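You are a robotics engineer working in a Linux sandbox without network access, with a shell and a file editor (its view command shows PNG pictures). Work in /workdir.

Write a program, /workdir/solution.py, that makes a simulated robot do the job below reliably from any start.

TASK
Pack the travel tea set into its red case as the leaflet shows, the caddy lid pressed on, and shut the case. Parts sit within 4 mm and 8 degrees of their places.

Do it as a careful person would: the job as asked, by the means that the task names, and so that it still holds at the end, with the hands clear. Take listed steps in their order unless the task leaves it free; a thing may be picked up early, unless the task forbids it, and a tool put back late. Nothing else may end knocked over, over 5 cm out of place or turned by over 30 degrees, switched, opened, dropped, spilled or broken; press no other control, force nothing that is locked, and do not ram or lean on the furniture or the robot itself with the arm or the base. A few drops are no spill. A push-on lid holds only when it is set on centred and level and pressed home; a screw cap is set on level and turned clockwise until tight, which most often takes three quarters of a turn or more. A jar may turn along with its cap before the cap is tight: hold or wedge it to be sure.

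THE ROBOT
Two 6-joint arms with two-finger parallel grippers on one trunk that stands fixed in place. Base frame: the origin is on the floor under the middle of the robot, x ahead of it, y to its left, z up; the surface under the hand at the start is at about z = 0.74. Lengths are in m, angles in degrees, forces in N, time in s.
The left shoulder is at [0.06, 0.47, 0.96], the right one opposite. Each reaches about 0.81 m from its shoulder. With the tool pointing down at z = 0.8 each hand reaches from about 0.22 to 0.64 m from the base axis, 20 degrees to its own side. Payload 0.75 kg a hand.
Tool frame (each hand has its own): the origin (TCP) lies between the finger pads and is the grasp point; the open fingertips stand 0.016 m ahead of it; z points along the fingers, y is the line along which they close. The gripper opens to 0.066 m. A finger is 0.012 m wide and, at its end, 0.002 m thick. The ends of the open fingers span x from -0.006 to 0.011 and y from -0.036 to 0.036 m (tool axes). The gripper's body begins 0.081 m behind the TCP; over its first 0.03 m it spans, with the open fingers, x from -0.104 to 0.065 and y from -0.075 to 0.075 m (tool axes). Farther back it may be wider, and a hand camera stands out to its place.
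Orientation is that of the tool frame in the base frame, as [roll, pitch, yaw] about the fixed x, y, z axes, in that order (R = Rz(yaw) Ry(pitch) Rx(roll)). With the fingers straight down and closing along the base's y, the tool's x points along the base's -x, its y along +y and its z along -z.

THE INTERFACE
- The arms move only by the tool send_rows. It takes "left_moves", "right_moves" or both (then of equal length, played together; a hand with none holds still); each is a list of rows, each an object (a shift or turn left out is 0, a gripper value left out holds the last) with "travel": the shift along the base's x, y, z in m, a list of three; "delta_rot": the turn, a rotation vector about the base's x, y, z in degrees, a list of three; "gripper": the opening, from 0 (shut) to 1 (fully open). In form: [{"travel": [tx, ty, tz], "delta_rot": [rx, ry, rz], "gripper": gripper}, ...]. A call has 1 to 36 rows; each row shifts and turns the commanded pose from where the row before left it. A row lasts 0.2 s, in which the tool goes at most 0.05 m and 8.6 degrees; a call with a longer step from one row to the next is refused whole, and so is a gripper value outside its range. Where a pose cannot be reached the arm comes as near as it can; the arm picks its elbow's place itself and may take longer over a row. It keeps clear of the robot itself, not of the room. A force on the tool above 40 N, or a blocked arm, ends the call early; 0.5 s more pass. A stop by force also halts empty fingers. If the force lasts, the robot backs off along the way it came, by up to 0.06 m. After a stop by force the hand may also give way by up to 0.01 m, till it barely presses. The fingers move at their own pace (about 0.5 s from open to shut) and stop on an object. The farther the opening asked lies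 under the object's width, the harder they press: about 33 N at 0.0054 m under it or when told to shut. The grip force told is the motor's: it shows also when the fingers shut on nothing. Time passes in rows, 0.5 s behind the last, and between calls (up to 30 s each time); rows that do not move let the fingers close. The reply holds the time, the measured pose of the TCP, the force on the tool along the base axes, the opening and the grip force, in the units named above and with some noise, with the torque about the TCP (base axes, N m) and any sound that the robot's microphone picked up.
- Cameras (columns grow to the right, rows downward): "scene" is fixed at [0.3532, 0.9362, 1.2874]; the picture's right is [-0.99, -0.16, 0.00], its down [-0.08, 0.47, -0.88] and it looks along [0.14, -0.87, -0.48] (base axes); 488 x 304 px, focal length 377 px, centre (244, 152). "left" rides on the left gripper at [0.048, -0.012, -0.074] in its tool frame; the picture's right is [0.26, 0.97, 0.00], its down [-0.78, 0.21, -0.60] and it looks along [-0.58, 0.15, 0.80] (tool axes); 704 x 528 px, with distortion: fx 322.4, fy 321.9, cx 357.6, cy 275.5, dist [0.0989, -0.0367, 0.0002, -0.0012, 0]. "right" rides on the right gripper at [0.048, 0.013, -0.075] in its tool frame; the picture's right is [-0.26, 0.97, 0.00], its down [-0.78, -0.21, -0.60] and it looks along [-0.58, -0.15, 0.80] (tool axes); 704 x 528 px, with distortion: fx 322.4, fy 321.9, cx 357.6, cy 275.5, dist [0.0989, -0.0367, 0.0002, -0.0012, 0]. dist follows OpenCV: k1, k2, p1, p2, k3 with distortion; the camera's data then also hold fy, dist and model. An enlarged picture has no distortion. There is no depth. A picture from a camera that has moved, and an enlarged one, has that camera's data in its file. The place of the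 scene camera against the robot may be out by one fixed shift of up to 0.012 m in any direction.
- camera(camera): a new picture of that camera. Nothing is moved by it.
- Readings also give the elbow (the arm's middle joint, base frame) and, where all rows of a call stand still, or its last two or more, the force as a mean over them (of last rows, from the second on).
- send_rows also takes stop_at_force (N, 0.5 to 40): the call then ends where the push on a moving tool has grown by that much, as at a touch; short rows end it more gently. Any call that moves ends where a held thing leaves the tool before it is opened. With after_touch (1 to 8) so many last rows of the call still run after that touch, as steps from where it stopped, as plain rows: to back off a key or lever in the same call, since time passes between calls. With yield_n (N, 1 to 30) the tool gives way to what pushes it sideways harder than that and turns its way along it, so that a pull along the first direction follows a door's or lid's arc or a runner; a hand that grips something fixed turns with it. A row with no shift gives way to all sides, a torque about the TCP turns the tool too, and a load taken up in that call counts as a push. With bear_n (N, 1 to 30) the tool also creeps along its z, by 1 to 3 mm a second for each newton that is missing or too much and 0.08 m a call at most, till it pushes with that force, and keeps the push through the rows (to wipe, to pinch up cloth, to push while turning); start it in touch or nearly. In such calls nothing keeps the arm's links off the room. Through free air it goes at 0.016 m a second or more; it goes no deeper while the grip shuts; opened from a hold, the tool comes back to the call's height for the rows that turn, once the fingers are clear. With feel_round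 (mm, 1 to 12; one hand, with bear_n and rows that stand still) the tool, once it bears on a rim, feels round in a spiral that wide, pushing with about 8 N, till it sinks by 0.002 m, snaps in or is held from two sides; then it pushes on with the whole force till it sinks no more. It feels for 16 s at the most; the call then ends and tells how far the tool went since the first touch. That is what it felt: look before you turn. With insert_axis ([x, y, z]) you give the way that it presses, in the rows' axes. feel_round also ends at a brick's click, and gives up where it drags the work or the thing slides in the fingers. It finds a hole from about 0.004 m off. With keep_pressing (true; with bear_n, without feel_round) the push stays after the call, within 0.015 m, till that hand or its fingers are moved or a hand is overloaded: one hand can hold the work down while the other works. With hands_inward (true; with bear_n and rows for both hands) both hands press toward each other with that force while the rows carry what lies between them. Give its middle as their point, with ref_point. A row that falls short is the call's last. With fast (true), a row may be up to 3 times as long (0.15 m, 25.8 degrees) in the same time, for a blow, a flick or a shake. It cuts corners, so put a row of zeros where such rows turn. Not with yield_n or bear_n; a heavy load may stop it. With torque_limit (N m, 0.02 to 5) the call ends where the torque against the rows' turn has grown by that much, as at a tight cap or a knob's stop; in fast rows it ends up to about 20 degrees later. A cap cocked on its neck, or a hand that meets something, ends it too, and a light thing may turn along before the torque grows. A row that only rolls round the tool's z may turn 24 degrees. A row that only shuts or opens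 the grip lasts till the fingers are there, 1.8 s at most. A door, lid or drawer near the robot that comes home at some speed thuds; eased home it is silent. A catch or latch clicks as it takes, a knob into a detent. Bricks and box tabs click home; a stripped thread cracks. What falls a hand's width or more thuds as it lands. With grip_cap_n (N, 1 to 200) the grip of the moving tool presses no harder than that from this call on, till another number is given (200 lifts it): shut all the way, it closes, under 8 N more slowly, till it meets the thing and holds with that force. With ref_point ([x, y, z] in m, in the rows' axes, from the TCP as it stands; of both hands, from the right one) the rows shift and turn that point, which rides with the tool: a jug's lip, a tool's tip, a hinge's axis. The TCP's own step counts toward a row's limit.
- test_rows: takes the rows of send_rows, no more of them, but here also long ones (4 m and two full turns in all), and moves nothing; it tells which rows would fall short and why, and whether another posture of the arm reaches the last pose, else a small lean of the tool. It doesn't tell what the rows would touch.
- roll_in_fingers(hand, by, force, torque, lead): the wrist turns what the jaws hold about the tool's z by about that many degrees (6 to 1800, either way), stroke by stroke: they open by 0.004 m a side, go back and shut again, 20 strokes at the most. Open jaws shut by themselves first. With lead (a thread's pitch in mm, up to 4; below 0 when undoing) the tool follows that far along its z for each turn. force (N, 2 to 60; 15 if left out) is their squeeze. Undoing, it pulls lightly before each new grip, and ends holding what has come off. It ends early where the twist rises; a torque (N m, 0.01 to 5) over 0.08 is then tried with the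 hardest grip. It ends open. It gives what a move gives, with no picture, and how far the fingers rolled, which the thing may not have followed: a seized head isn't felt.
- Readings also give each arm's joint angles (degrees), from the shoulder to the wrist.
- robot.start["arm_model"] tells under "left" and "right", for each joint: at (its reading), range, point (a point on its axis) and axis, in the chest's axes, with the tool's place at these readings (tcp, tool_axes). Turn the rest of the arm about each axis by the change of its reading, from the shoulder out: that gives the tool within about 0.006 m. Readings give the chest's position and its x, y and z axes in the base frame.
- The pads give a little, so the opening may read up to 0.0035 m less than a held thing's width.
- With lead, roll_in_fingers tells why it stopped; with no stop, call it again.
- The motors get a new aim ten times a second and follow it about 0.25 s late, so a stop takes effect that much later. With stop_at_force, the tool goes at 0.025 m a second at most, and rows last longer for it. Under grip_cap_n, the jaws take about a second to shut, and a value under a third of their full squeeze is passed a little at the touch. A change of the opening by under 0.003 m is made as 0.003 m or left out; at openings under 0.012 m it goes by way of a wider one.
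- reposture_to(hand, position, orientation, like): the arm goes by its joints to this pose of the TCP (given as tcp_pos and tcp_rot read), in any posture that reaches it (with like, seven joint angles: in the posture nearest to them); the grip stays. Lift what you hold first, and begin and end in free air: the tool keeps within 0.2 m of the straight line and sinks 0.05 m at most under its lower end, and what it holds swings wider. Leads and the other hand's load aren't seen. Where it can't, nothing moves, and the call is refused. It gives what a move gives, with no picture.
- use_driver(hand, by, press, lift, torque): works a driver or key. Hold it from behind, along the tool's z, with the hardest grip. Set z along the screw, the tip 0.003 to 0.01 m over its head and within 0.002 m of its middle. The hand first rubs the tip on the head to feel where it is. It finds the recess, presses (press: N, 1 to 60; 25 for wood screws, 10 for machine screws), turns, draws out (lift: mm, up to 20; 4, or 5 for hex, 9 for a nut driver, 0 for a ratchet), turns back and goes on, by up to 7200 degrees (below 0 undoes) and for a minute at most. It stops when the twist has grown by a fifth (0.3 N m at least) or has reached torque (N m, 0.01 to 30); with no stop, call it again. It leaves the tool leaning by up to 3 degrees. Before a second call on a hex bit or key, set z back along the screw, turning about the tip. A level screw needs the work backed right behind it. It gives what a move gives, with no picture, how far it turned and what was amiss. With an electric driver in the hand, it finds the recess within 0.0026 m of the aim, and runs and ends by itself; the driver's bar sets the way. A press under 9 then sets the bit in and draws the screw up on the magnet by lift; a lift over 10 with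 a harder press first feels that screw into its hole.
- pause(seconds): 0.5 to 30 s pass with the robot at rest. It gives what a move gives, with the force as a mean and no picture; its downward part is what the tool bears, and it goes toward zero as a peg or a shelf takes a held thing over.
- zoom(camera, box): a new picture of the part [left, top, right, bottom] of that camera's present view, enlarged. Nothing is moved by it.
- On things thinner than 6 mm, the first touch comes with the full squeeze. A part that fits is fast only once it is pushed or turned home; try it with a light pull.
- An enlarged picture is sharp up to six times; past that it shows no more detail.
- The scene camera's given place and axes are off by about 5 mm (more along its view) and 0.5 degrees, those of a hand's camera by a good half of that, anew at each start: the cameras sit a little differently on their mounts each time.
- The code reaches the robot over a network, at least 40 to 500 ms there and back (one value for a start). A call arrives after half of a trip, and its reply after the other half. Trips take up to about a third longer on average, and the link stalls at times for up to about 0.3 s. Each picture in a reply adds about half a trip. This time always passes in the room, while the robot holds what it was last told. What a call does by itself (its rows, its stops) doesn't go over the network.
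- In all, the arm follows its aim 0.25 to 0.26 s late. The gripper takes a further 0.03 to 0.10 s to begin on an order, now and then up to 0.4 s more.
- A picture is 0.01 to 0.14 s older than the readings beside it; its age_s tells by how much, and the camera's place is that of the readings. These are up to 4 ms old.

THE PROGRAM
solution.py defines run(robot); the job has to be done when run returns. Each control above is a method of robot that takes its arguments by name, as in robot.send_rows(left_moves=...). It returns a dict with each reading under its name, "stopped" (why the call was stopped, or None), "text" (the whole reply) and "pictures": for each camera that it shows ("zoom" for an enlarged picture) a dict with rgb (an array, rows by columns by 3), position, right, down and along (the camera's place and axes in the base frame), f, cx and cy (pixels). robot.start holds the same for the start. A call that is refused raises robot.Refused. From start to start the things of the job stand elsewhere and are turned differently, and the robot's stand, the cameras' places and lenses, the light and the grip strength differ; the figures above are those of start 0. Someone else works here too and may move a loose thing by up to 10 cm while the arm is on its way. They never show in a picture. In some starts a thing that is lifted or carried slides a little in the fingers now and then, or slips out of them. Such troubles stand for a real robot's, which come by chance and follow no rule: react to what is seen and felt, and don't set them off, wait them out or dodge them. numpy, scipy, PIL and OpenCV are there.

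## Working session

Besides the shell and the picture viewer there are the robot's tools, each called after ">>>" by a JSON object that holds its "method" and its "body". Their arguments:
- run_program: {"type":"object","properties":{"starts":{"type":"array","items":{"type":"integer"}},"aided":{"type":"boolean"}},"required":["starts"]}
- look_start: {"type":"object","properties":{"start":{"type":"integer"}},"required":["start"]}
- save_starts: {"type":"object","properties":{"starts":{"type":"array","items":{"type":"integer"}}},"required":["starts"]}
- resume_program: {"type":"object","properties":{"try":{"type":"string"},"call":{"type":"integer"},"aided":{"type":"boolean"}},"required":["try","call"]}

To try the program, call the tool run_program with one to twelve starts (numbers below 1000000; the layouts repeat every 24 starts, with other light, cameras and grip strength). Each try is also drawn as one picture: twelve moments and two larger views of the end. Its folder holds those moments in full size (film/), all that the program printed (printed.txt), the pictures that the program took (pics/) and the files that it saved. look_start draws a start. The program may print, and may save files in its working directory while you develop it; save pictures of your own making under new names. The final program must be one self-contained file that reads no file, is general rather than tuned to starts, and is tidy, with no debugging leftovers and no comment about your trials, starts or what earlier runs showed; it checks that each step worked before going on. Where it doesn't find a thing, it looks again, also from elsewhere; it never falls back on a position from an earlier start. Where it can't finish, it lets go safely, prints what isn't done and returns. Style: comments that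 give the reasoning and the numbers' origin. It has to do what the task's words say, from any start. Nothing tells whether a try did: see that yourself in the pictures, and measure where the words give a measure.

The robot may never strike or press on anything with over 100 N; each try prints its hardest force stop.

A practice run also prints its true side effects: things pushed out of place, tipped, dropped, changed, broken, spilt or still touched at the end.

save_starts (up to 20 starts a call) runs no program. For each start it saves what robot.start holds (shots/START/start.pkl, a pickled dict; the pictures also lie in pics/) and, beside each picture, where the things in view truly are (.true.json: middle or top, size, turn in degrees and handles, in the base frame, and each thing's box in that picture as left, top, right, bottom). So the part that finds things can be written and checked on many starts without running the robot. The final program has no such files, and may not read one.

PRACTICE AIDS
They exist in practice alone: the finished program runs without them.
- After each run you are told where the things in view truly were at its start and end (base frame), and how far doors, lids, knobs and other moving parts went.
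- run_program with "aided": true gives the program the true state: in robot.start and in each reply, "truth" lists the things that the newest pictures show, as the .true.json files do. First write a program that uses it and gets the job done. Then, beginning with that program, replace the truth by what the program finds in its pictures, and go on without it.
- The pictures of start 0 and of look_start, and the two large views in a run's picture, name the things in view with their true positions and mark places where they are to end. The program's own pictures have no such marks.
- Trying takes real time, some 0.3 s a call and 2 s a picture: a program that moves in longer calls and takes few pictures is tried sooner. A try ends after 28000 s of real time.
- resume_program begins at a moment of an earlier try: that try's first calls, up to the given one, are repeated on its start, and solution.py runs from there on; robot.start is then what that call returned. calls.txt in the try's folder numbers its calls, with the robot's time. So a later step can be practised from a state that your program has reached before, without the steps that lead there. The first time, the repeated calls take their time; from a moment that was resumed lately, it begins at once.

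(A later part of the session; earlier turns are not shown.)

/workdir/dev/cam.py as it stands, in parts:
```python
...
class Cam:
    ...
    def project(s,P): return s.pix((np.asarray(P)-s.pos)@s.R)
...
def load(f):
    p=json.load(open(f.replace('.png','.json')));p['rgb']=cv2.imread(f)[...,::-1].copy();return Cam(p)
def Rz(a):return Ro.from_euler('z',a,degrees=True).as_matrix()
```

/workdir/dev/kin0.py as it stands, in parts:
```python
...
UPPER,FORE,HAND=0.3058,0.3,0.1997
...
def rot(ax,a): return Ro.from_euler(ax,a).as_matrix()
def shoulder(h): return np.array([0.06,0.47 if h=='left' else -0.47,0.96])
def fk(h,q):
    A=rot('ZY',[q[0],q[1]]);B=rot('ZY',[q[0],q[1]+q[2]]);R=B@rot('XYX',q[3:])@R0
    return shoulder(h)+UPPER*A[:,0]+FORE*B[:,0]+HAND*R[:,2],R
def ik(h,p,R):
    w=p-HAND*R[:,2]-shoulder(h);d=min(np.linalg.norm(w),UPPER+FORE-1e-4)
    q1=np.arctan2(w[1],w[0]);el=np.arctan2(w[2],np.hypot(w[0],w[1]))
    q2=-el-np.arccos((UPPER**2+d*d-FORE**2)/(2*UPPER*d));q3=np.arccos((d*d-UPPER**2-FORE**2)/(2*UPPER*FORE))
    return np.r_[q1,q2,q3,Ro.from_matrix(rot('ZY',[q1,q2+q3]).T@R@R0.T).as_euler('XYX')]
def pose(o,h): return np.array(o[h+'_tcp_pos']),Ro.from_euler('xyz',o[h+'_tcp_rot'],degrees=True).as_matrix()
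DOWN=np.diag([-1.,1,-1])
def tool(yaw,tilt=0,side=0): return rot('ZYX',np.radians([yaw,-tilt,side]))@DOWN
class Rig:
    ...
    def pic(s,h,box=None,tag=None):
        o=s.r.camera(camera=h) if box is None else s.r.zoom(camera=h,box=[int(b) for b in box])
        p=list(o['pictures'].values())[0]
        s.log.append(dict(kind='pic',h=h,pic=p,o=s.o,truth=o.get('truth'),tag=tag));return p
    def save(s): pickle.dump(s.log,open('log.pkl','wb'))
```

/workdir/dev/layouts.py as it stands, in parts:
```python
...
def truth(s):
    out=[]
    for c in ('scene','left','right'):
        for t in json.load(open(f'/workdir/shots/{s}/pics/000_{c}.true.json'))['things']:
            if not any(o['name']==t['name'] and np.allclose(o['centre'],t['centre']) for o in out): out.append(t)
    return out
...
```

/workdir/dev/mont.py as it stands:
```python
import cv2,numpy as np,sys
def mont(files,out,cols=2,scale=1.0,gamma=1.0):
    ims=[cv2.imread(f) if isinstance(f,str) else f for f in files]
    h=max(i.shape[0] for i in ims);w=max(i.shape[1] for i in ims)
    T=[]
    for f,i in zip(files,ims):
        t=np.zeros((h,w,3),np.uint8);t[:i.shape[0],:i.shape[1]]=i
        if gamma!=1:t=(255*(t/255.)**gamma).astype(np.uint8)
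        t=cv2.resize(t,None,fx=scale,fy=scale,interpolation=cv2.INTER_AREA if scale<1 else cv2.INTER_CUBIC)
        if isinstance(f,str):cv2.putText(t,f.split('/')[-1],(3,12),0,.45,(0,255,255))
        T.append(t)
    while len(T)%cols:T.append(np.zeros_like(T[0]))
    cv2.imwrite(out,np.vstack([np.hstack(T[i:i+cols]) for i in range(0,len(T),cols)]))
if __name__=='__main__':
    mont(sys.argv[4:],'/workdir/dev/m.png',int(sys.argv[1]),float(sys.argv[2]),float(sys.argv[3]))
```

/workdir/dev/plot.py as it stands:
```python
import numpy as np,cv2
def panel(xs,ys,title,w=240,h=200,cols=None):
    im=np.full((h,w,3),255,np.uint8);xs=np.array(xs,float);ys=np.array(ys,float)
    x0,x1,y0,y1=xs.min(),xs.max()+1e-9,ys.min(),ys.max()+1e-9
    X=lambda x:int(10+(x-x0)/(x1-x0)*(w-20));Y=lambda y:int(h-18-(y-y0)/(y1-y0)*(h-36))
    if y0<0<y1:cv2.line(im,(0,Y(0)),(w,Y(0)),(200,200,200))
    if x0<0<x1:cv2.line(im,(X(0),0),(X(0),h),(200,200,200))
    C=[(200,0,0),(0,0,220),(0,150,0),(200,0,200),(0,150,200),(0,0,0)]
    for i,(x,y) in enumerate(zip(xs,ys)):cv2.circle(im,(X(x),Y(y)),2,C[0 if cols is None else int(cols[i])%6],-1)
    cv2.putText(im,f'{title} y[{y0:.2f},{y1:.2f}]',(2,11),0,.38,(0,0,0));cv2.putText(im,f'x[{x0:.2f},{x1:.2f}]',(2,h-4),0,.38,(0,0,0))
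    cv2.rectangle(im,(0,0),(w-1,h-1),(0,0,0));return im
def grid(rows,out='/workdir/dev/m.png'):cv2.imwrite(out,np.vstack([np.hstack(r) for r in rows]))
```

```bash
cd /workdir/dev; cat > t3.py <<'E'
from fit0 import *
from plot import *
V,G=pickle.load(open('V.pkl','rb'))
def frames(h,q):
    A=rot('ZY',[q[0],q[1]]);B=rot('ZY',[q[0],q[1]+q[2]]);C=B@rot('XY',q[3:5]);S=shoulder(h);E=S+UPPER*A[:,0];W=E+FORE*B[:,0]
    return [S,S,E,W,W,W],[np.array([0,0,1.]),A[:,1],A[:,1],B[:,0],C[:,1],C[:,0]]
def torque(h,q):
    P,A=frames(h,q);ms=[(1,.8,P[1]*.35+P[2]*.65),(2,.75,(P[2]+P[3])/2),(5,.9,P[3]+.08*A[5])]
    return np.array([sum(np.cross(c-P[j],[0,0,-9.81*m])@A[j] for k,m,c in ms if k>=j) for j in range(6)])
rows=[]
for run in('006_start3','006_start4'):
  for h in('left','right'):
    U=[v for v in V if v['run']==run and v['h']==h and v['n']>160]
    D=[]
    for v in U:
        p,R=pose(v['o'],h);Y=Rz(v['yaw']);o=np.array([*v['c'],.772])
        D.append((ik(h,p,R),R.T@(Y@v['C0'].pos+o-p),R.T@Y@v['C0'].R,Y@v['C'].pos+o-[0,0,.001],Y@v['C'].R,p,R))
    mp=np.mean([d[1] for d in D],0);mR=Ro.from_matrix([d[2] for d in D]).mean().as_matrix()
    print(run,h,'mount',mp*1000,np.std([d[1] for d in D],0)*1000,Ro.from_matrix(mR).as_rotvec(degrees=True))
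    T=[(d[3]-d[4]@mR.T@mp,d[4]@mR.T) for d in D]
    dq=np.degrees([ik(h,*t)-d[0] for t,d in zip(T,D)]);print(' dq',dq.mean(0),dq.std(0))
    e=np.array([np.r_[(t[0]-d[5])*1000,Ro.from_matrix(d[6].T@t[1]).as_rotvec(degrees=True)] for t,d in zip(T,D)]);print(' dp(base),dr(tool)',e.mean(0),e.std(0))
    e2=np.array([np.r_[d[6].T@(t[0]-d[5])*1000,Ro.from_matrix(t[1]@d[6].T).as_rotvec(degrees=True)] for t,d in zip(T,D)]);print(' dp(tool),dr(base)',e2.mean(0),e2.std(0))
    tq=[torque(h,d[0]) for d in D]
    def res(x):
        out=[]
        for d,t in zip(D,tq):
            p,R=fk(h,d[0]+np.radians(x[:6]+x[18:24]*t+x[24:30]*np.tanh(t/.05)))
            B=Ro.from_rotvec(x[15:18],degrees=True).as_matrix();p=B@(p-[.4,0,.77])+[.4,0,.77]+x[12:15]/1000;R=B@R
            out.append(np.r_[(p+R@(mp+x[6:9]/1000)-d[3])*1000,3*Ro.from_matrix(R@Ro.from_rotvec(x[9:12],degrees=True).as_matrix()@mR@d[4].T).as_rotvec(degrees=True)])
        return np.array(out)
    for name,sig in(('joint+mount',[3]*6+[3]*3+[.3]*3+[1,1,1,.01,.01,.5]+[1e-3]*12),('tool+base',[.001]*6+[10]*12+[1e-3]*12),('all',[3]*6+[10]*3+[3]*3+[10,10,10,1,1,1]+[1e-3]*12),('flex',[3]*6+[10]*3+[3]*3+[10,10,10,1,1,1]+[1]*12),('j+flex',[3]*6+[3]*3+[.3]*3+[1,1,1,.01,.01,.5]+[1]*12)):
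        x=least_squares(lambda x:np.r_[res(x).ravel(),.4*x/sig],np.zeros(30)).x
        print('  ',name,res(x).std(0),'\n      ',x)
E
python3 t3.py
```

```text
006_start3 left mount [ 47.95 -12.86 -74.36] [0.23 0.23 0.31] [-31.07 -23.97  72.45]
 dq [-1.92 -0.44 -0.44  4.27  1.83 -2.84] [0.32 0.37 0.66 0.13 0.46 0.3 ]
 dp(base),dr(tool) [-5.27  0.48  6.55 -2.61 -1.26  0.61] [2.23 3.02 2.06 1.12 1.82 1.09]
 dp(tool),dr(base) [ 3.93 -2.11 -7.19  2.27 -2.78 -0.04] [2.61 2.46 2.19 0.92 0.5  0.71]
   joint+mount [0.47 0.32 0.46 0.32 0.19 0.26] 
       [-1.62  0.39 -0.92  4.17  1.27 -2.48  5.45  0.66 -4.49 -0.19  0.05 -0.04  0.84 -1.22  1.34 -0.    0.01  0.04 -0.    0.   -0.    0.   -0.    0.   -0.    0.   -0.    0.
 -0.    0.  ]
   tool+base [1.85 2.17 2.88 2.36 1.3  2.33] 
       [ 0.   -0.   -0.    0.   -0.   -0.    4.65 -1.36  0.05 -0.77 -0.77 -1.34  1.44  1.58  7.99  2.   -1.79 -1.41 -0.    0.   -0.    0.   -0.    0.    0.   -0.   -0.    0.
 -0.    0.  ]
   all [0.26 0.2  0.26 0.17 0.16 0.23] 
       [-1.58 -0.15 -0.85  4.55  1.34 -1.18  5.42 -0.34 -4.78 -0.27 -0.08 -1.27 -2.22 -1.89 -4.47  0.16  0.69  0.11  0.    0.    0.    0.    0.   -0.    0.   -0.   -0.    0.
  0.    0.  ]
   flex [0.27 0.19 0.26 0.18 0.13 0.23] 
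       [-1.59 -0.15 -0.78  4.55  1.33 -1.18  5.43 -0.32 -4.57 -0.27 -0.08 -1.27 -2.12 -2.12 -3.95  0.12  0.67  0.12  0.    0.01  0.01 -0.11  0.25 -0.    0.   -0.02 -0.09  0.03
 -0.    0.  ]
   j+flex [0.42 0.35 0.41 0.29 0.18 0.27] 
       [-1.63  0.12 -0.17  4.17  1.34 -2.46  5.48  0.67 -4.09 -0.17  0.03 -0.04  1.06 -1.53  1.12 -0.    0.01  0.05  0.    0.02 -0.19  0.03  0.07  0.   -0.    0.01 -0.02  0.07
  0.01  0.  ]
006_start3 right mount [ 47.89  13.21 -75.06] [0.32 0.2  0.21] [-25.63 -33.33 100.84]
 dq [ 1.56 -0.05  0.21 -3.28 -1.02  4.22] [0.11 0.23 0.32 0.42 0.4  0.44]
 dp(base),dr(tool) [-2.59  5.05  0.86  1.03 -1.95  1.18] [1.69 1.64 1.78 1.09 1.04 0.7 ]
 dp(tool),dr(base) [-0.93  5.4  -0.39 -0.02 -2.3  -1.33] [1.71 2.11 2.03 0.99 0.73 0.65]
   joint+mount [0.18 0.16 0.21 0.12 0.11 0.13] 
       [ 1.27  0.11 -0.07 -2.72 -0.63  3.28  0.09  0.85  0.72  0.04 -0.54  0.03 -0.61 -0.58  0.48 -0.   -0.   -0.35 -0.    0.    0.   -0.    0.   -0.   -0.    0.   -0.   -0.
  0.    0.  ]
   tool+base [1.46 1.45 2.1  1.79 0.82 1.61] 
       [ 0.   -0.   -0.   -0.   -0.    0.   -2.26  3.48  0.25  0.14 -1.11  2.46 -0.8   2.28  0.82 -0.72 -1.57  0.94  0.   -0.   -0.    0.   -0.   -0.    0.   -0.   -0.    0.
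 -0.    0.  ]
   all [0.15 0.15 0.15 0.11 0.1  0.13] 
       [ 1.02  0.07 -0.07 -2.63 -0.64  1.74 -0.36  2.17  0.86  0.   -0.53  1.57 -2.27  0.31  0.25 -0.12 -0.08 -0.09 -0.    0.    0.   -0.    0.   -0.    0.    0.   -0.   -0.
 -0.    0.  ]
   flex [0.14 0.15 0.15 0.12 0.11 0.13] 
       [ 1.03 -0.02 -0.03 -2.63 -0.62  1.74 -0.35  2.15  0.84  0.   -0.52  1.57 -2.18  0.46  0.1  -0.11 -0.09 -0.09  0.    0.01 -0.01  0.05  0.08 -0.   -0.   -0.   -0.   -0.01
 -0.01  0.  ]
   j+flex [0.17 0.15 0.2  0.13 0.11 0.13] 
       [ 1.28 -0.03 -0.11 -2.72 -0.62  3.28  0.12  0.81  0.72  0.04 -0.53  0.03 -0.49 -0.41  0.22 -0.   -0.   -0.35 -0.    0.01  0.02  0.06  0.08 -0.    0.   -0.   -0.01 -0.02
 -0.01  0.  ]
006_start4 left mount [ 48.51 -12.49 -74.43] [0.25 0.18 0.2 ] [-31.12 -23.97  72.46]
 dq [ 1.05 -1.91  1.93 -3.91 -0.78 -1.26] [0.26 0.33 0.64 0.33 0.43 0.43]
 dp(base),dr(tool) [-3.75  4.77  5.29  2.13  1.35 -3.93] [1.6  2.2  2.93 1.29 1.69 0.88]
 dp(tool),dr(base) [ 3.84  2.15 -7.09 -2.51  3.35  3.02] [1.46 2.   2.23 0.4  0.24 0.52]
   joint+mount [0.15 0.19 0.24 0.13 0.17 0.12] 
       [ 1.38 -0.38  0.22 -4.08 -0.43 -0.96  2.38 -0.44 -4.69  0.14 -0.31 -0.01 -1.78  2.57  0.64 -0.   -0.   -0.11  0.    0.   -0.   -0.   -0.    0.    0.   -0.    0.   -0.
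 -0.    0.  ]
   tool+base [1.61 1.67 3.19 2.5  1.43 1.91] 
       [-0.    0.    0.   -0.   -0.   -0.    2.97 -0.81 -6.6   0.72  0.31 -2.1  -5.42  0.79 -3.13 -1.37  2.1   1.22 -0.    0.    0.    0.   -0.   -0.   -0.    0.    0.    0.
 -0.    0.  ]
   all [0.13 0.17 0.23 0.12 0.1  0.11] 
       [ 1.24  0.14  0.2  -4.06 -0.52 -0.5   2.31 -0.93 -4.32  0.08 -0.27 -0.48 -0.29  2.33  5.91 -0.44 -0.16  0.02 -0.   -0.   -0.   -0.    0.    0.   -0.    0.    0.   -0.
 -0.    0.  ]
   flex [0.13 0.17 0.22 0.12 0.1  0.11] 
       [ 1.24  0.07  0.42 -4.07 -0.49 -0.5   2.31 -0.91 -4.5   0.08 -0.26 -0.47 -0.54  2.72  4.62 -0.35 -0.12  0.02 -0.   -0.   -0.09 -0.1   0.07  0.    0.    0.01  0.05 -0.02
 -0.02  0.  ]
   j+flex [0.14 0.19 0.23 0.14 0.12 0.11] 
       [ 1.38 -0.39  0.48 -4.11 -0.42 -0.96  2.43 -0.4  -4.97  0.11 -0.25 -0.01 -1.8   2.61  0.15 -0.    0.   -0.12  0.    0.01 -0.09 -0.33 -0.   -0.    0.   -0.04  0.05 -0.01
 -0.03  0.  ]
006_start4 right mount [ 48.47  12.58 -75.41] [0.37 0.41 0.26] [-25.65 -33.31 100.84]
 dq [ 1.61 -1.4   1.3  -1.18 -1.75 -1.08] [0.48 0.6  0.68 0.63 0.73 0.73]
 dp(base),dr(tool) [-8.43  5.06  5.1  -0.55 -1.73 -3.24] [3.38 2.75 1.3  1.12 0.63 0.16]
 dp(tool),dr(base) [ 4.18  7.65 -6.6   0.76 -1.99  3.11] [4.02 2.04 1.84 0.5  0.84 0.54]
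   joint+mount [0.34 0.24 0.61 0.38 0.19 0.3 ] 
       [ 0.8   0.15  0.03 -0.47 -2.12 -2.82  2.82  1.05 -5.64  0.12 -0.3  -0.03 -2.77 -3.3   0.37 -0.01 -0.02 -0.64 -0.    0.   -0.   -0.   -0.   -0.   -0.    0.    0.   -0.
  0.    0.  ]
   tool+base [0.91 1.14 1.74 1.17 2.03 1.68] 
       [  0.    -0.    -0.    -0.    -0.    -0.     1.15  -2.86 -10.87  -0.34  -0.73  -3.06  -4.38   8.47  -2.9    0.67  -0.92   0.18  -0.     0.    -0.     0.    -0.    -0.
  -0.    -0.    -0.     0.    -0.     0.  ]
   all [0.26 0.23 0.27 0.19 0.16 0.24] 
       [ 0.38  0.58  0.   -0.31 -2.23 -1.47  2.84 -0.18 -5.35  0.   -0.08 -1.4  -4.41 -1.    5.21  0.18 -0.56 -0.26 -0.    0.   -0.   -0.   -0.   -0.   -0.    0.    0.   -0.
  0.    0.  ]
   flex [0.25 0.22 0.25 0.17 0.16 0.23] 
       [ 0.38  0.28  0.27 -0.31 -2.17 -1.47  2.88 -0.21 -5.61  0.01 -0.06 -1.4  -4.5  -1.17  3.56  0.1  -0.51 -0.25  0.    0.02 -0.1  -0.27 -0.29  0.    0.    0.03  0.03  0.01
  0.06  0.  ]
   j+flex [0.34 0.24 0.57 0.34 0.18 0.27] 
       [ 0.8  -0.08  0.37 -0.44 -2.1  -2.82  2.92  0.97 -5.98  0.17 -0.21 -0.03 -2.76 -3.29 -0.57 -0.01 -0.02 -0.64 -0.    0.03 -0.12 -0.79 -0.19 -0.   -0.   -0.01  0.04  0.04
  0.04  0.  ]
```

```bash
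cd /workdir; cat dev/kin0.py > solution.py; cat >> solution.py <<'E'
OFF={'left':np.radians([-1.62,0.39,-0.92,4.17,1.27,-2.48]),'right':np.radians([1.27,0.11,-0.07,-2.72,-0.63,3.28])}
def run(robot):
    g=Rig(robot)
    def go(h,p,R,**k):
        p,R=fk(h,ik(h,np.array(p),R)-OFF[h]);return g.go(h,p,R,**k)
    def zoomat(cam,P,w):
        p=g.pic(cam,tag='full') if cam!='scene' else robot.start['pictures']['scene']
        d=np.array(P)-p['position'];z=d@p['along'];u=p['cx']+p['f']*(d@p['right'])/z;v=p['cy']+p['f']*(d@p['down'])/z;r=p['f']*w/z
        return [u-r,v-r*.7,u+r,v+r*.7]
    T=robot.start['truth']
    for h,sg in(('left',1),('right',-1)):
        p=g.cmd[h][0];go(h,[p[0],p[1],1.08],DOWN);go(h,[.33,sg*.45,1.08],DOWN)
    for t in T:
        if t['name'] in('tea case','tea case lid','leaflet'):continue
        c=np.array(t['centre']);h='left' if c[1]>0 else 'right'
        for tilt,d in((-10,.1),(28,.17)):
            yaw=np.degrees(np.arctan2(*(c-shoulder(h))[1::-1]))
            R=tool(yaw,tilt);p=c-d*R@np.array([-.54,.14 if h=='left' else -.14,.83])
            if np.linalg.norm((p-HAND*R[:,2]-shoulder(h))[:2])<.15:
                R=tool(np.sign(c[1])*(110 if abs(c[1])>.4 else -100),tilt);p=c-d*R@np.array([-.54,.14 if h=='left' else -.14,.83])
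            if np.linalg.norm((p-HAND*R[:,2]-shoulder(h)))>.59:
                R=tool(yaw,8);p=c-d*R@np.array([-.54,.14 if h=='left' else -.14,.83])
            go(h,[p[0],p[1],.9],R);go(h,p,R,still=1)
            g.pic(h,zoomat(h,c,.085),tag=(t['name'],tilt))
        p=g.cmd[h][0];g.go(h,[p[0],p[1],.9],g.cmd[h][1])
    go('right',[.3,-.6,1.0],DOWN)
    for yaw,op in((0,1),(-90,1),(-90,0),(-90,.5),(90,1)):
        go('left',[.5,.55,.95],tool(yaw),g=op,still=3)
        g.pic('scene',zoomat('scene',[.5,.55,1.06],.22),tag=('grip',yaw,op))
        g.pic('scene',zoomat('scene',[.5,.55,.985],.09),tag=('fing',yaw,op))
    g.pic('scene',zoomat('scene',[.53,.1,.88],.25),tag=('case',))
    g.pic('scene',zoomat('scene',[.61,.1,.98],.12),tag=('case',))
    g.save()
E
```

```text
(no output)
```

>>> {"method": "run_program", "body": {"starts": [3], "aided": true}}

```text
start 3: the program ran to its end; ended at 199 s after 148 calls; force stops 1, the hardest at 40 N; side effects: none; picture: runs/007_start3/film.png
truly, at the start (base frame, m): tea case middle [0.418, -0.01, 0.756], turned -83.0 degrees; clay teapot middle [0.318, -0.262, 0.769], turned 133.0 degrees; infuser basket middle [0.519, 0.233, 0.762], turned 35.0 degrees; teapot lid middle [0.43, -0.478, 0.752], turned -77.0 degrees; porcelain jug middle [0.287, 0.306, 0.774], turned -58.0 degrees; brass strainer middle [0.413, -0.287, 0.752], turned 9.0 degrees; small tea caddy middle [0.338, 0.21, 0.77], turned 151.0 degrees; caddy stopper middle [0.503, 0.495, 0.75], turned 53.0 degrees; small tea cup middle [0.381, 0.295, 0.758], turned -63.0 degrees; small tea cup middle [0.383, 0.444, 0.758], turned 40.0 degrees; small tea cup middle [0.547, -0.24, 0.758], turned 8.0 degrees; small tea cup middle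 [0.298, -0.41, 0.758], turned 46.0 degrees; bamboo tongs middle [0.585, 0.484, 0.748], turned 91.0 degrees; bamboo scoop middle [0.7, -0.268, 0.748], turned 127.0 degrees; caddy lid middle [0.486, -0.399, 0.756], turned -22.0 degrees; tea case lid middle [0.61, 0.012, 0.874], turned to 102.0 degrees (shut 0.0, open 102.0)
truly, at the end (base frame, m): tea case middle [0.419, -0.011, 0.756], turned -84.0 degrees; clay teapot middle [0.318, -0.262, 0.769], turned 133.0 degrees; infuser basket middle [0.519, 0.233, 0.762], turned 35.0 degrees; teapot lid middle [0.43, -0.478, 0.752], turned -77.0 degrees; porcelain jug middle [0.287, 0.306, 0.774], turned -58.0 degrees; brass strainer middle [0.413, -0.287, 0.752], turned 9.0 degrees; small tea caddy middle [0.338, 0.21, 0.77], turned 151.0 degrees; caddy stopper middle [0.503, 0.495, 0.75], turned 53.0 degrees; small tea cup middle [0.381, 0.295, 0.758], turned -63.0 degrees; small tea cup middle [0.383, 0.444, 0.758], turned 40.0 degrees; small tea cup middle [0.547, -0.24, 0.758], turned 8.0 degrees; small tea cup middle [0.298, -0.41, 0.758], turned 46.0 degrees; bamboo tongs middle [0.585, 0.484, 0.748], turned 91.0 degrees; caddy lid middle [0.486, -0.399, 0.756], turned -22.0 degrees; leaflet middle [0.777, 0.319, 0.873], turned -99.0 degrees; yellow t-shirt middle [0.517, 0.904, 0.766], its own corners (two of the hem, then the upper outer ends) [[0.535, 0.896, 0.741], [0.501, 0.955, 0.741], [0.479, 0.991, 0.745], [0.583, 0.831, 0.741]], the middle of its top edge [0.517, 1.019, 0.741], 24% lying open
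truly, parts that move: tea case lid turns from 0 (shut) to 102 (open) degrees: 102 at the start, 102 to 102 on the way, 102 at the end
STOP stopped in row 6 (right hand): the force on the tool passed its limit at 40 N (the readings are from after the stop); the commanded pose is now the measured one
```

```bash
cd /workdir/dev; cat > t4.py <<'E'
from mont import *
import pickle,glob
L=pickle.load(open(sorted(glob.glob('../runs/*/log.pkl'))[-1],'rb'))
P=[l for l in L if l['kind']=='pic' and l['tag']!='full']
mont([l['pic']['rgb'][...,::-1] for l in P if l['h']!='scene'],'m.png',6,.36,.7)
mont([l['pic']['rgb'][...,::-1] for l in P if l['h']=='scene'],'m2.png',3,1,.5)
E
python3 t4.py
```

```text
(no output)
```

View /workdir/dev/m.png

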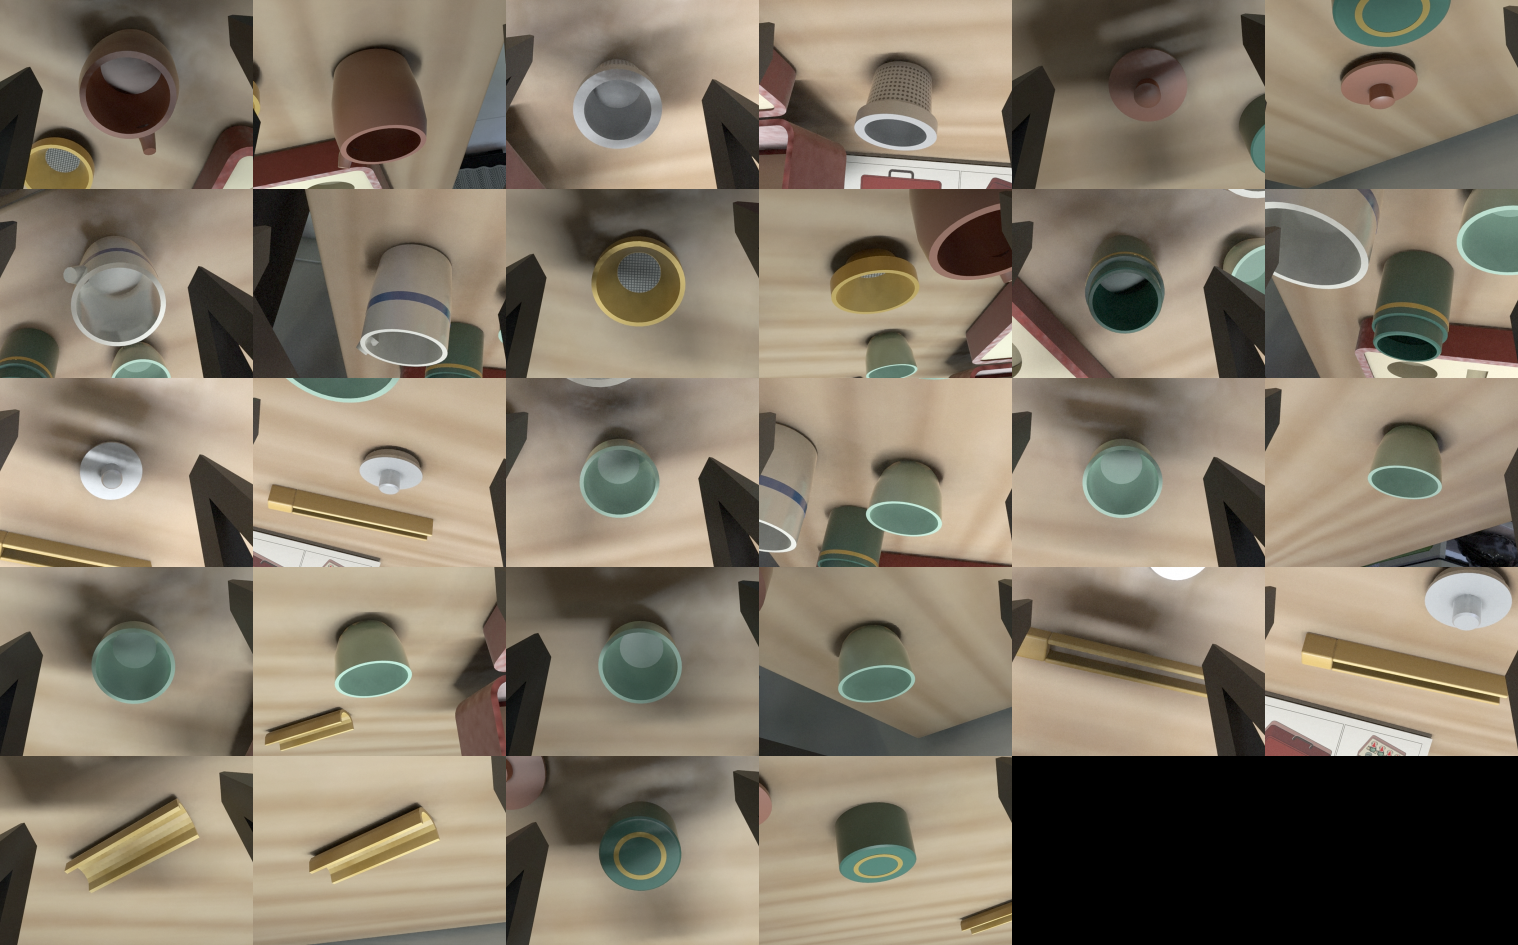

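View /workdir/dev/m2.png

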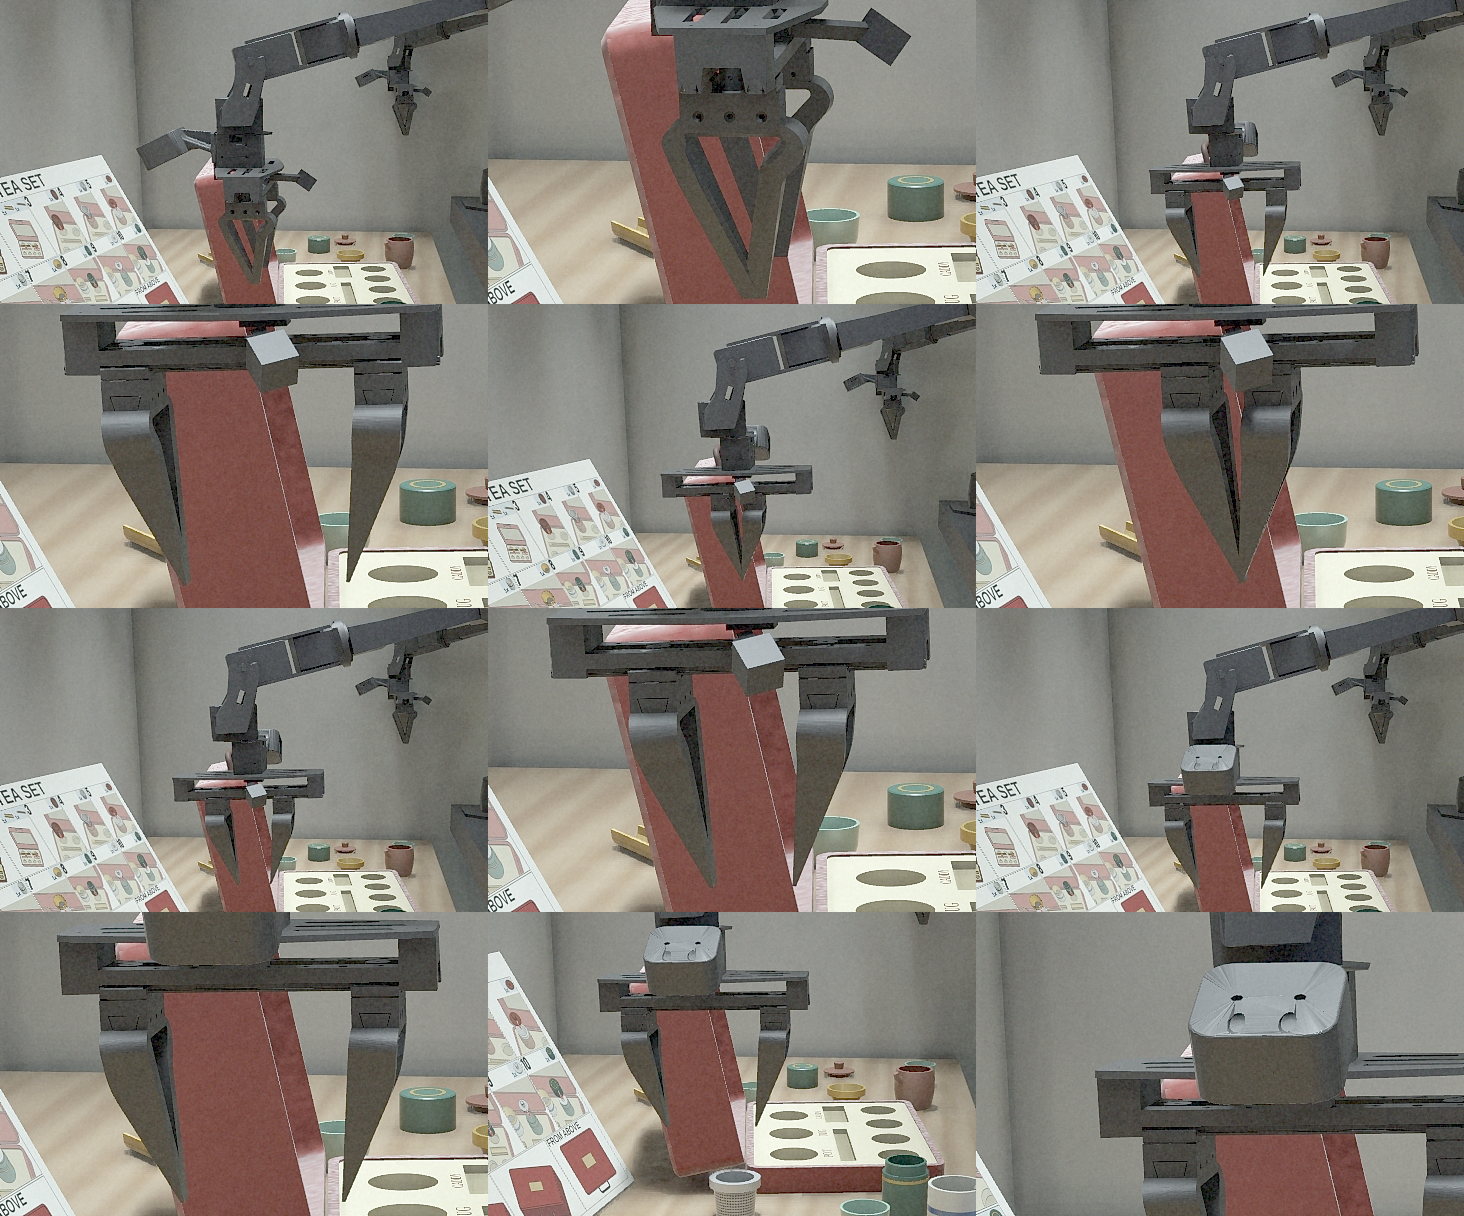

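```bash
cd /workdir/dev; cat > t5.py <<'E'
from fit0 import *
from mont import mont
V,G=pickle.load(open('V.pkl','rb'))
CAL={}
for h in('left','right'):
    U=[v for v in V if v['run']=='006_start3' and v['h']==h and v['n']>160];D=[]
    for v in U:
        p,R=pose(v['o'],h);Y=Rz(v['yaw']);o=np.array([*v['c'],.772])
        D.append((ik(h,p,R),R.T@(Y@v['C0'].pos+o-p),R.T@Y@v['C0'].R,Y@v['C'].pos+o-[0,0,.001],Y@v['C'].R,p,R))
    mp=np.mean([d[1] for d in D],0);mR=Ro.from_matrix([d[2] for d in D]).mean().as_matrix()
    def model(q,x,h=h,mp=mp,mR=mR):
        p,R=fk(h,q+np.radians(x[:6]));B=Ro.from_rotvec(x[15:18],degrees=True).as_matrix();p=B@(p-[.4,0,.77])+[.4,0,.77]+x[12:15]/1000;R=B@R
        return p+R@(mp+x[6:9]/1000),R@Ro.from_rotvec(x[9:12],degrees=True).as_matrix()@mR,p,R
    sig=[3]*6+[10]*3+[.3]*3+[10,10,10,1,1,1]
    x=least_squares(lambda x:np.r_[np.ravel([np.r_[(model(d[0],x)[0]-d[3])*1000,3*Ro.from_matrix(model(d[0],x)[1]@d[4].T).as_rotvec(degrees=True)] for d in D]),.3*x/sig],np.zeros(18)).x
    CAL[h]=lambda q,x=x,model=model:model(q,x)
L=pickle.load(open('../runs/007_start3/log.pkl','rb'))
from layouts import truth
P=[l for l in L if l['kind']=='pic' and l['tag']!='full' and l['h']!='scene']
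T=[t for t in truth(3) if t['name'] not in('tea case','tea case lid','leaflet')]
out=[]
for k,l in enumerate(P):
    C=Cam(l['pic']);C.pos,C.R=CAL[l['h']](ik(l['h'],*pose(l['o'],l['h'])))[:2]
    t=min([t for t in T if t['name']==l['tag'][0]],key=lambda t:np.linalg.norm(C.project(t['centre'])-[352,264]))
    out.append((t,C))
S=[(l['tag'],Cam(l['pic']),CAL['left'](ik('left',*pose(l['o'],'left')))[2:]) for l in L if l['kind']=='pic' and l['h']=='scene']
pickle.dump((out,S),open('P.pkl','wb'))
tiles=[]
for t,C in out[1::2]:
    if t['name'] in('bamboo tongs','bamboo scoop') or (t['name']=='small tea cup' and t['centre'][1]<.4):continue
    c=np.array(t['centre']);c[2]=.74;d=c-C.pos;d[2]=0;d/=np.linalg.norm(d);s=np.cross(d,[0,0,1])
    u,z=np.meshgrid(np.arange(-.038,.038,.0002),np.arange(.085,-.015,-.0002))
    m=(C.project(c+u[...,None]*s+z[...,None]*[0,0,1])-.5).astype(np.float32);im=cv2.remap(C.rgb[...,::-1],m[...,0],m[...,1],cv2.INTER_CUBIC)
    im=(255*(im/255)**.7).astype(np.uint8);ov=im.copy()
    for a in range(-30,31,10):cv2.line(ov,(190+5*a,0),(190+5*a,500),(255,0,0))
    for a in range(0,81,10):cv2.line(ov,(0,425-5*a),(380,425-5*a),(255,0,0))
    tiles.append(cv2.addWeighted(im,.7,ov,.3,0))
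mont(tiles,'m.png',4)
E
python3 t5.py
```

```text
(no output)
```

View /workdir/dev/m.png

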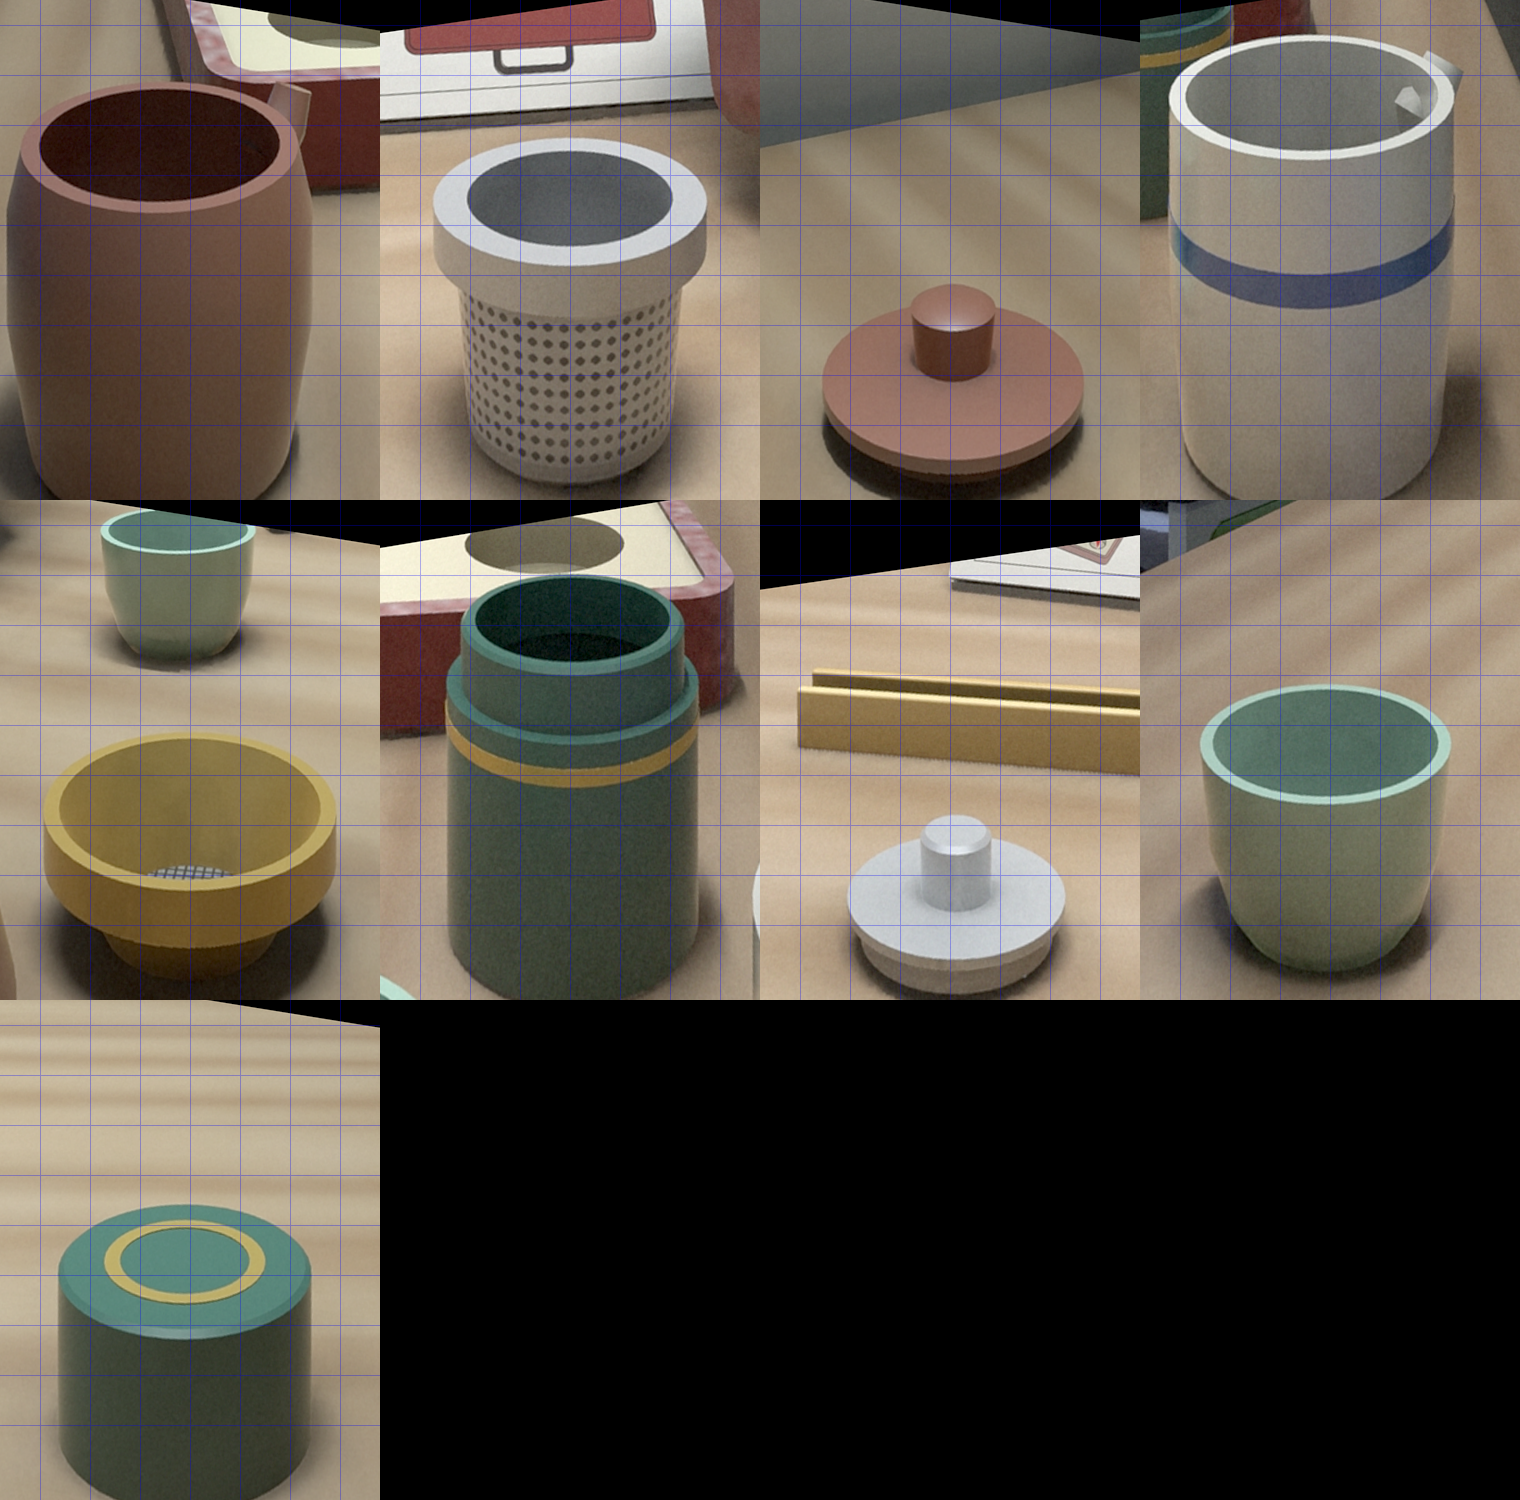

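```bash
cd /workdir/dev; cat > t6.py <<'E'
from fit0 import *
from mont import mont
O,S=pickle.load(open('P.pkl','rb'))
GU={'clay teapot':[(27.5,56,1),(24,56,1),(25,0,0)],
'infuser basket':[(27,45,1),(20.5,45,1),(27,34,0),(19.5,0,0)],
'teapot lid':[(26,9,1),(8.5,22.5,1),(26,6,0),(8,11,0)],
'porcelain jug':[(28,66,1),(25,66,1),(28,42,0),(28,35,0),(25,0,0)],
'brass strainer':[(29,24,1),(26,24,1),(29,12,0),(14,0,0)],
'small tea caddy':[(22.2,59,1),(19.5,60,1),(25,47,0),(25,42,0),(25,38,0),(25,0,0)],
'caddy stopper':[(21.5,7,1),(7,20,1),(21.5,5,0),(19,0,0)],
'small tea cup':[(25,36,1),(22.5,36,1),(17,0,0)],
'caddy lid':[(25,30.5,1),(16,32,1),(13,32,1),(25,0,0)]}
tiles=[];t2=[]
for k in range(0,len(O),2):
    t=O[k][0];Cs=[O[k][1],O[k+1][1]]
    if t['name'] not in GU:
        for C in Cs:
            u,v=np.meshgrid(np.arange(-.076,.076,.0002),np.arange(.03,-.03,-.0002))
            m=(C.project(np.stack([u,v,0*u],-1)@Rz(t['yaw']).T+[*t['centre'][:2],.756])-.5).astype(np.float32);im=cv2.remap(C.rgb[...,::-1],m[...,0],m[...,1],cv2.INTER_CUBIC);ov=im.copy()
            for a in range(-70,71,10):cv2.line(ov,(380+5*a,0),(380+5*a,500),(255,0,0));cv2.line(ov,(0,150+5*a),(760,150+5*a),(255,0,0))
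            t2.append(cv2.addWeighted(im,.8,ov,.2,0));print(t['name'],Rz(t['yaw']).T@(C.pos-t['centre']))
        continue
    g=np.array(GU[t['name']],float);x=np.r_[np.array(t['centre'][:2])*1000,g[:,:2].ravel()]
    def pts(x,C,i,dr=0):
        a0=np.arctan2(*(C.pos[:2]*1000-np.array(t['centre'][:2])*1000)[::-1]);a=a0+(np.linspace(-3.1,3.1,60) if g[i,2] else np.linspace(-1,1,30))
        r,z=x[2+2*i]+dr,x[3+2*i];return np.c_[x[0]+r*np.cos(a),x[1]+r*np.sin(a),740+z+0*a]/1000
    for reach in(7,5,3,2):
        obs=[]
        for ci,C in enumerate(Cs):
            img=cv2.GaussianBlur(C.rgb.astype(np.float32),(0,0),1.2)
            for i in range(len(g)):
                if ci==0 and not g[i,2]:continue
                uv=C.project(pts(x,C,i));tt=np.gradient(uv,axis=0);n=tt[:,::-1]*[1,-1];n/=np.linalg.norm(n,axis=1)[:,None]
                s=np.arange(-reach-1,reach+1.1,.25);m=(uv[:,None]+n[:,None]*s[None,:,None]-.5).astype(np.float32);pr=cv2.remap(img,m[...,0],m[...,1],cv2.INTER_LINEAR)
                gr=np.linalg.norm(pr[:,8:]-pr[:,:-8],axis=2)*np.exp(-(s[4:-4]/reach)**2*.7);obs.append((C,i,uv+n*s[4:-4][gr.argmax(1)][:,None],n))
        x0=x.copy();x=least_squares(lambda x:np.concatenate([((C.project(pts(x,C,i))-uv)*n).sum(1) for C,i,uv,n in obs]+[(x-x0)*.3]),x,loss='cauchy',f_scale=.7).x
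    print(t['name'],x[:2]-np.array(t['centre'][:2])*1000,np.round(x[2:],1).reshape(-1,2).tolist())
# gripper, rectified into the tool's planes
G=[]
for tag,C,(p,R) in S:
    if tag in(('grip',0,1),('fing',0,1),('fing',-90,1),('grip',-90,1)):
        sc=.0006 if tag[0]=='grip' else .00025;ax=0 if tag[1]==0 else 1
        u,z=np.meshgrid((np.arange(380)-(230 if tag==('grip',0,1) else 190))*sc,(np.arange(500)-410)*sc)
        m=(C.project(p+u[...,None]*R[:,ax]+z[...,None]*R[:,2])-.5).astype(np.float32);im=cv2.remap(C.rgb[...,::-1],m[...,0],m[...,1],cv2.INTER_CUBIC);im=(255*(im/255)**.5).astype(np.uint8);ov=im.copy()
        st=.02 if tag[0]=='grip' else .01
        for a in np.arange(-15,15)*st:
            j=int(round((a-u[0,0])/sc));i=int(round((a-z[0,0])/sc));col=(0,0,255) if abs(a)<1e-6 else (255,255,0)
            cv2.line(ov,(j,0),(j,500),col);cv2.line(ov,(0,i),(380,i),col)
        G.append(cv2.addWeighted(im,.8,ov,.2,0));print(tag,R.T@(C.pos-p))
cv2.imwrite('m.png',np.vstack([np.hstack(t2[:2])[:,:1520],np.hstack(t2[2:])[:,:1520],np.hstack(G)]))
E
python3 t6.py
```

```text
clay teapot [-1.68 -0.68] [[27.6, 56.9], [22.9, 56.8], [22.3, -2.6]]
infuser basket [-1.49 -0.48] [[27.0, 46.8], [20.4, 46.7], [27.0, 35.2], [21.4, 4.5]]
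teapot lid [-0.    0.36] [[26.1, 11.0], [8.6, 24.0], [26.2, 8.4], [7.6, 13.5]]
porcelain jug [0.76 0.49] [[28.3, 66.7], [25.5, 67.2], [22.5, 37.6], [24.8, 32.1], [30.1, 6.0]]
brass strainer [-0.17 -0.06] [[29.1, 24.9], [26.0, 25.0], [22.2, 7.9], [17.0, 1.0]]
small tea caddy [-0.68 -0.03] [[22.2, 60.7], [19.4, 61.8], [25.0, 45.3], [25.1, 42.0], [26.2, 38.7], [25.1, 1.9]]
caddy stopper [-1.22  0.2 ] [[21.8, 7.7], [7.1, 19.1], [24.2, 9.2], [16.3, -2.2]]
small tea cup [-1.05  0.11] [[25.1, 37.3], [22.6, 37.3], [20.3, 2.2]]
small tea cup [-1.01 -0.33] [[25.0, 36.7], [22.6, 36.6], [20.8, 2.2]]
small tea cup [-1.22  0.61] [[25.0, 37.6], [22.5, 37.7], [9.9, -4.1]]
small tea cup [ 0.4  -0.17] [[25.1, 36.2], [22.7, 36.2], [21.2, 1.9]]
bamboo tongs [-0.03  0.08  0.18]
bamboo tongs [-0.04  0.24  0.13]
bamboo scoop [0.07 0.11 0.15]
bamboo scoop [0.11 0.21 0.13]
caddy lid [-0.35  0.67] [[25.2, 32.3], [16.1, 33.6], [12.9, 33.6], [24.5, 0.6]]
('grip', 0, 1) [ 0.11  0.82 -0.21]
('fing', 0, 1) [ 0.11  0.82 -0.21]
('grip', -90, 1) [ 0.82 -0.11 -0.2 ]
('fing', -90, 1) [ 0.82 -0.11 -0.2 ]
```

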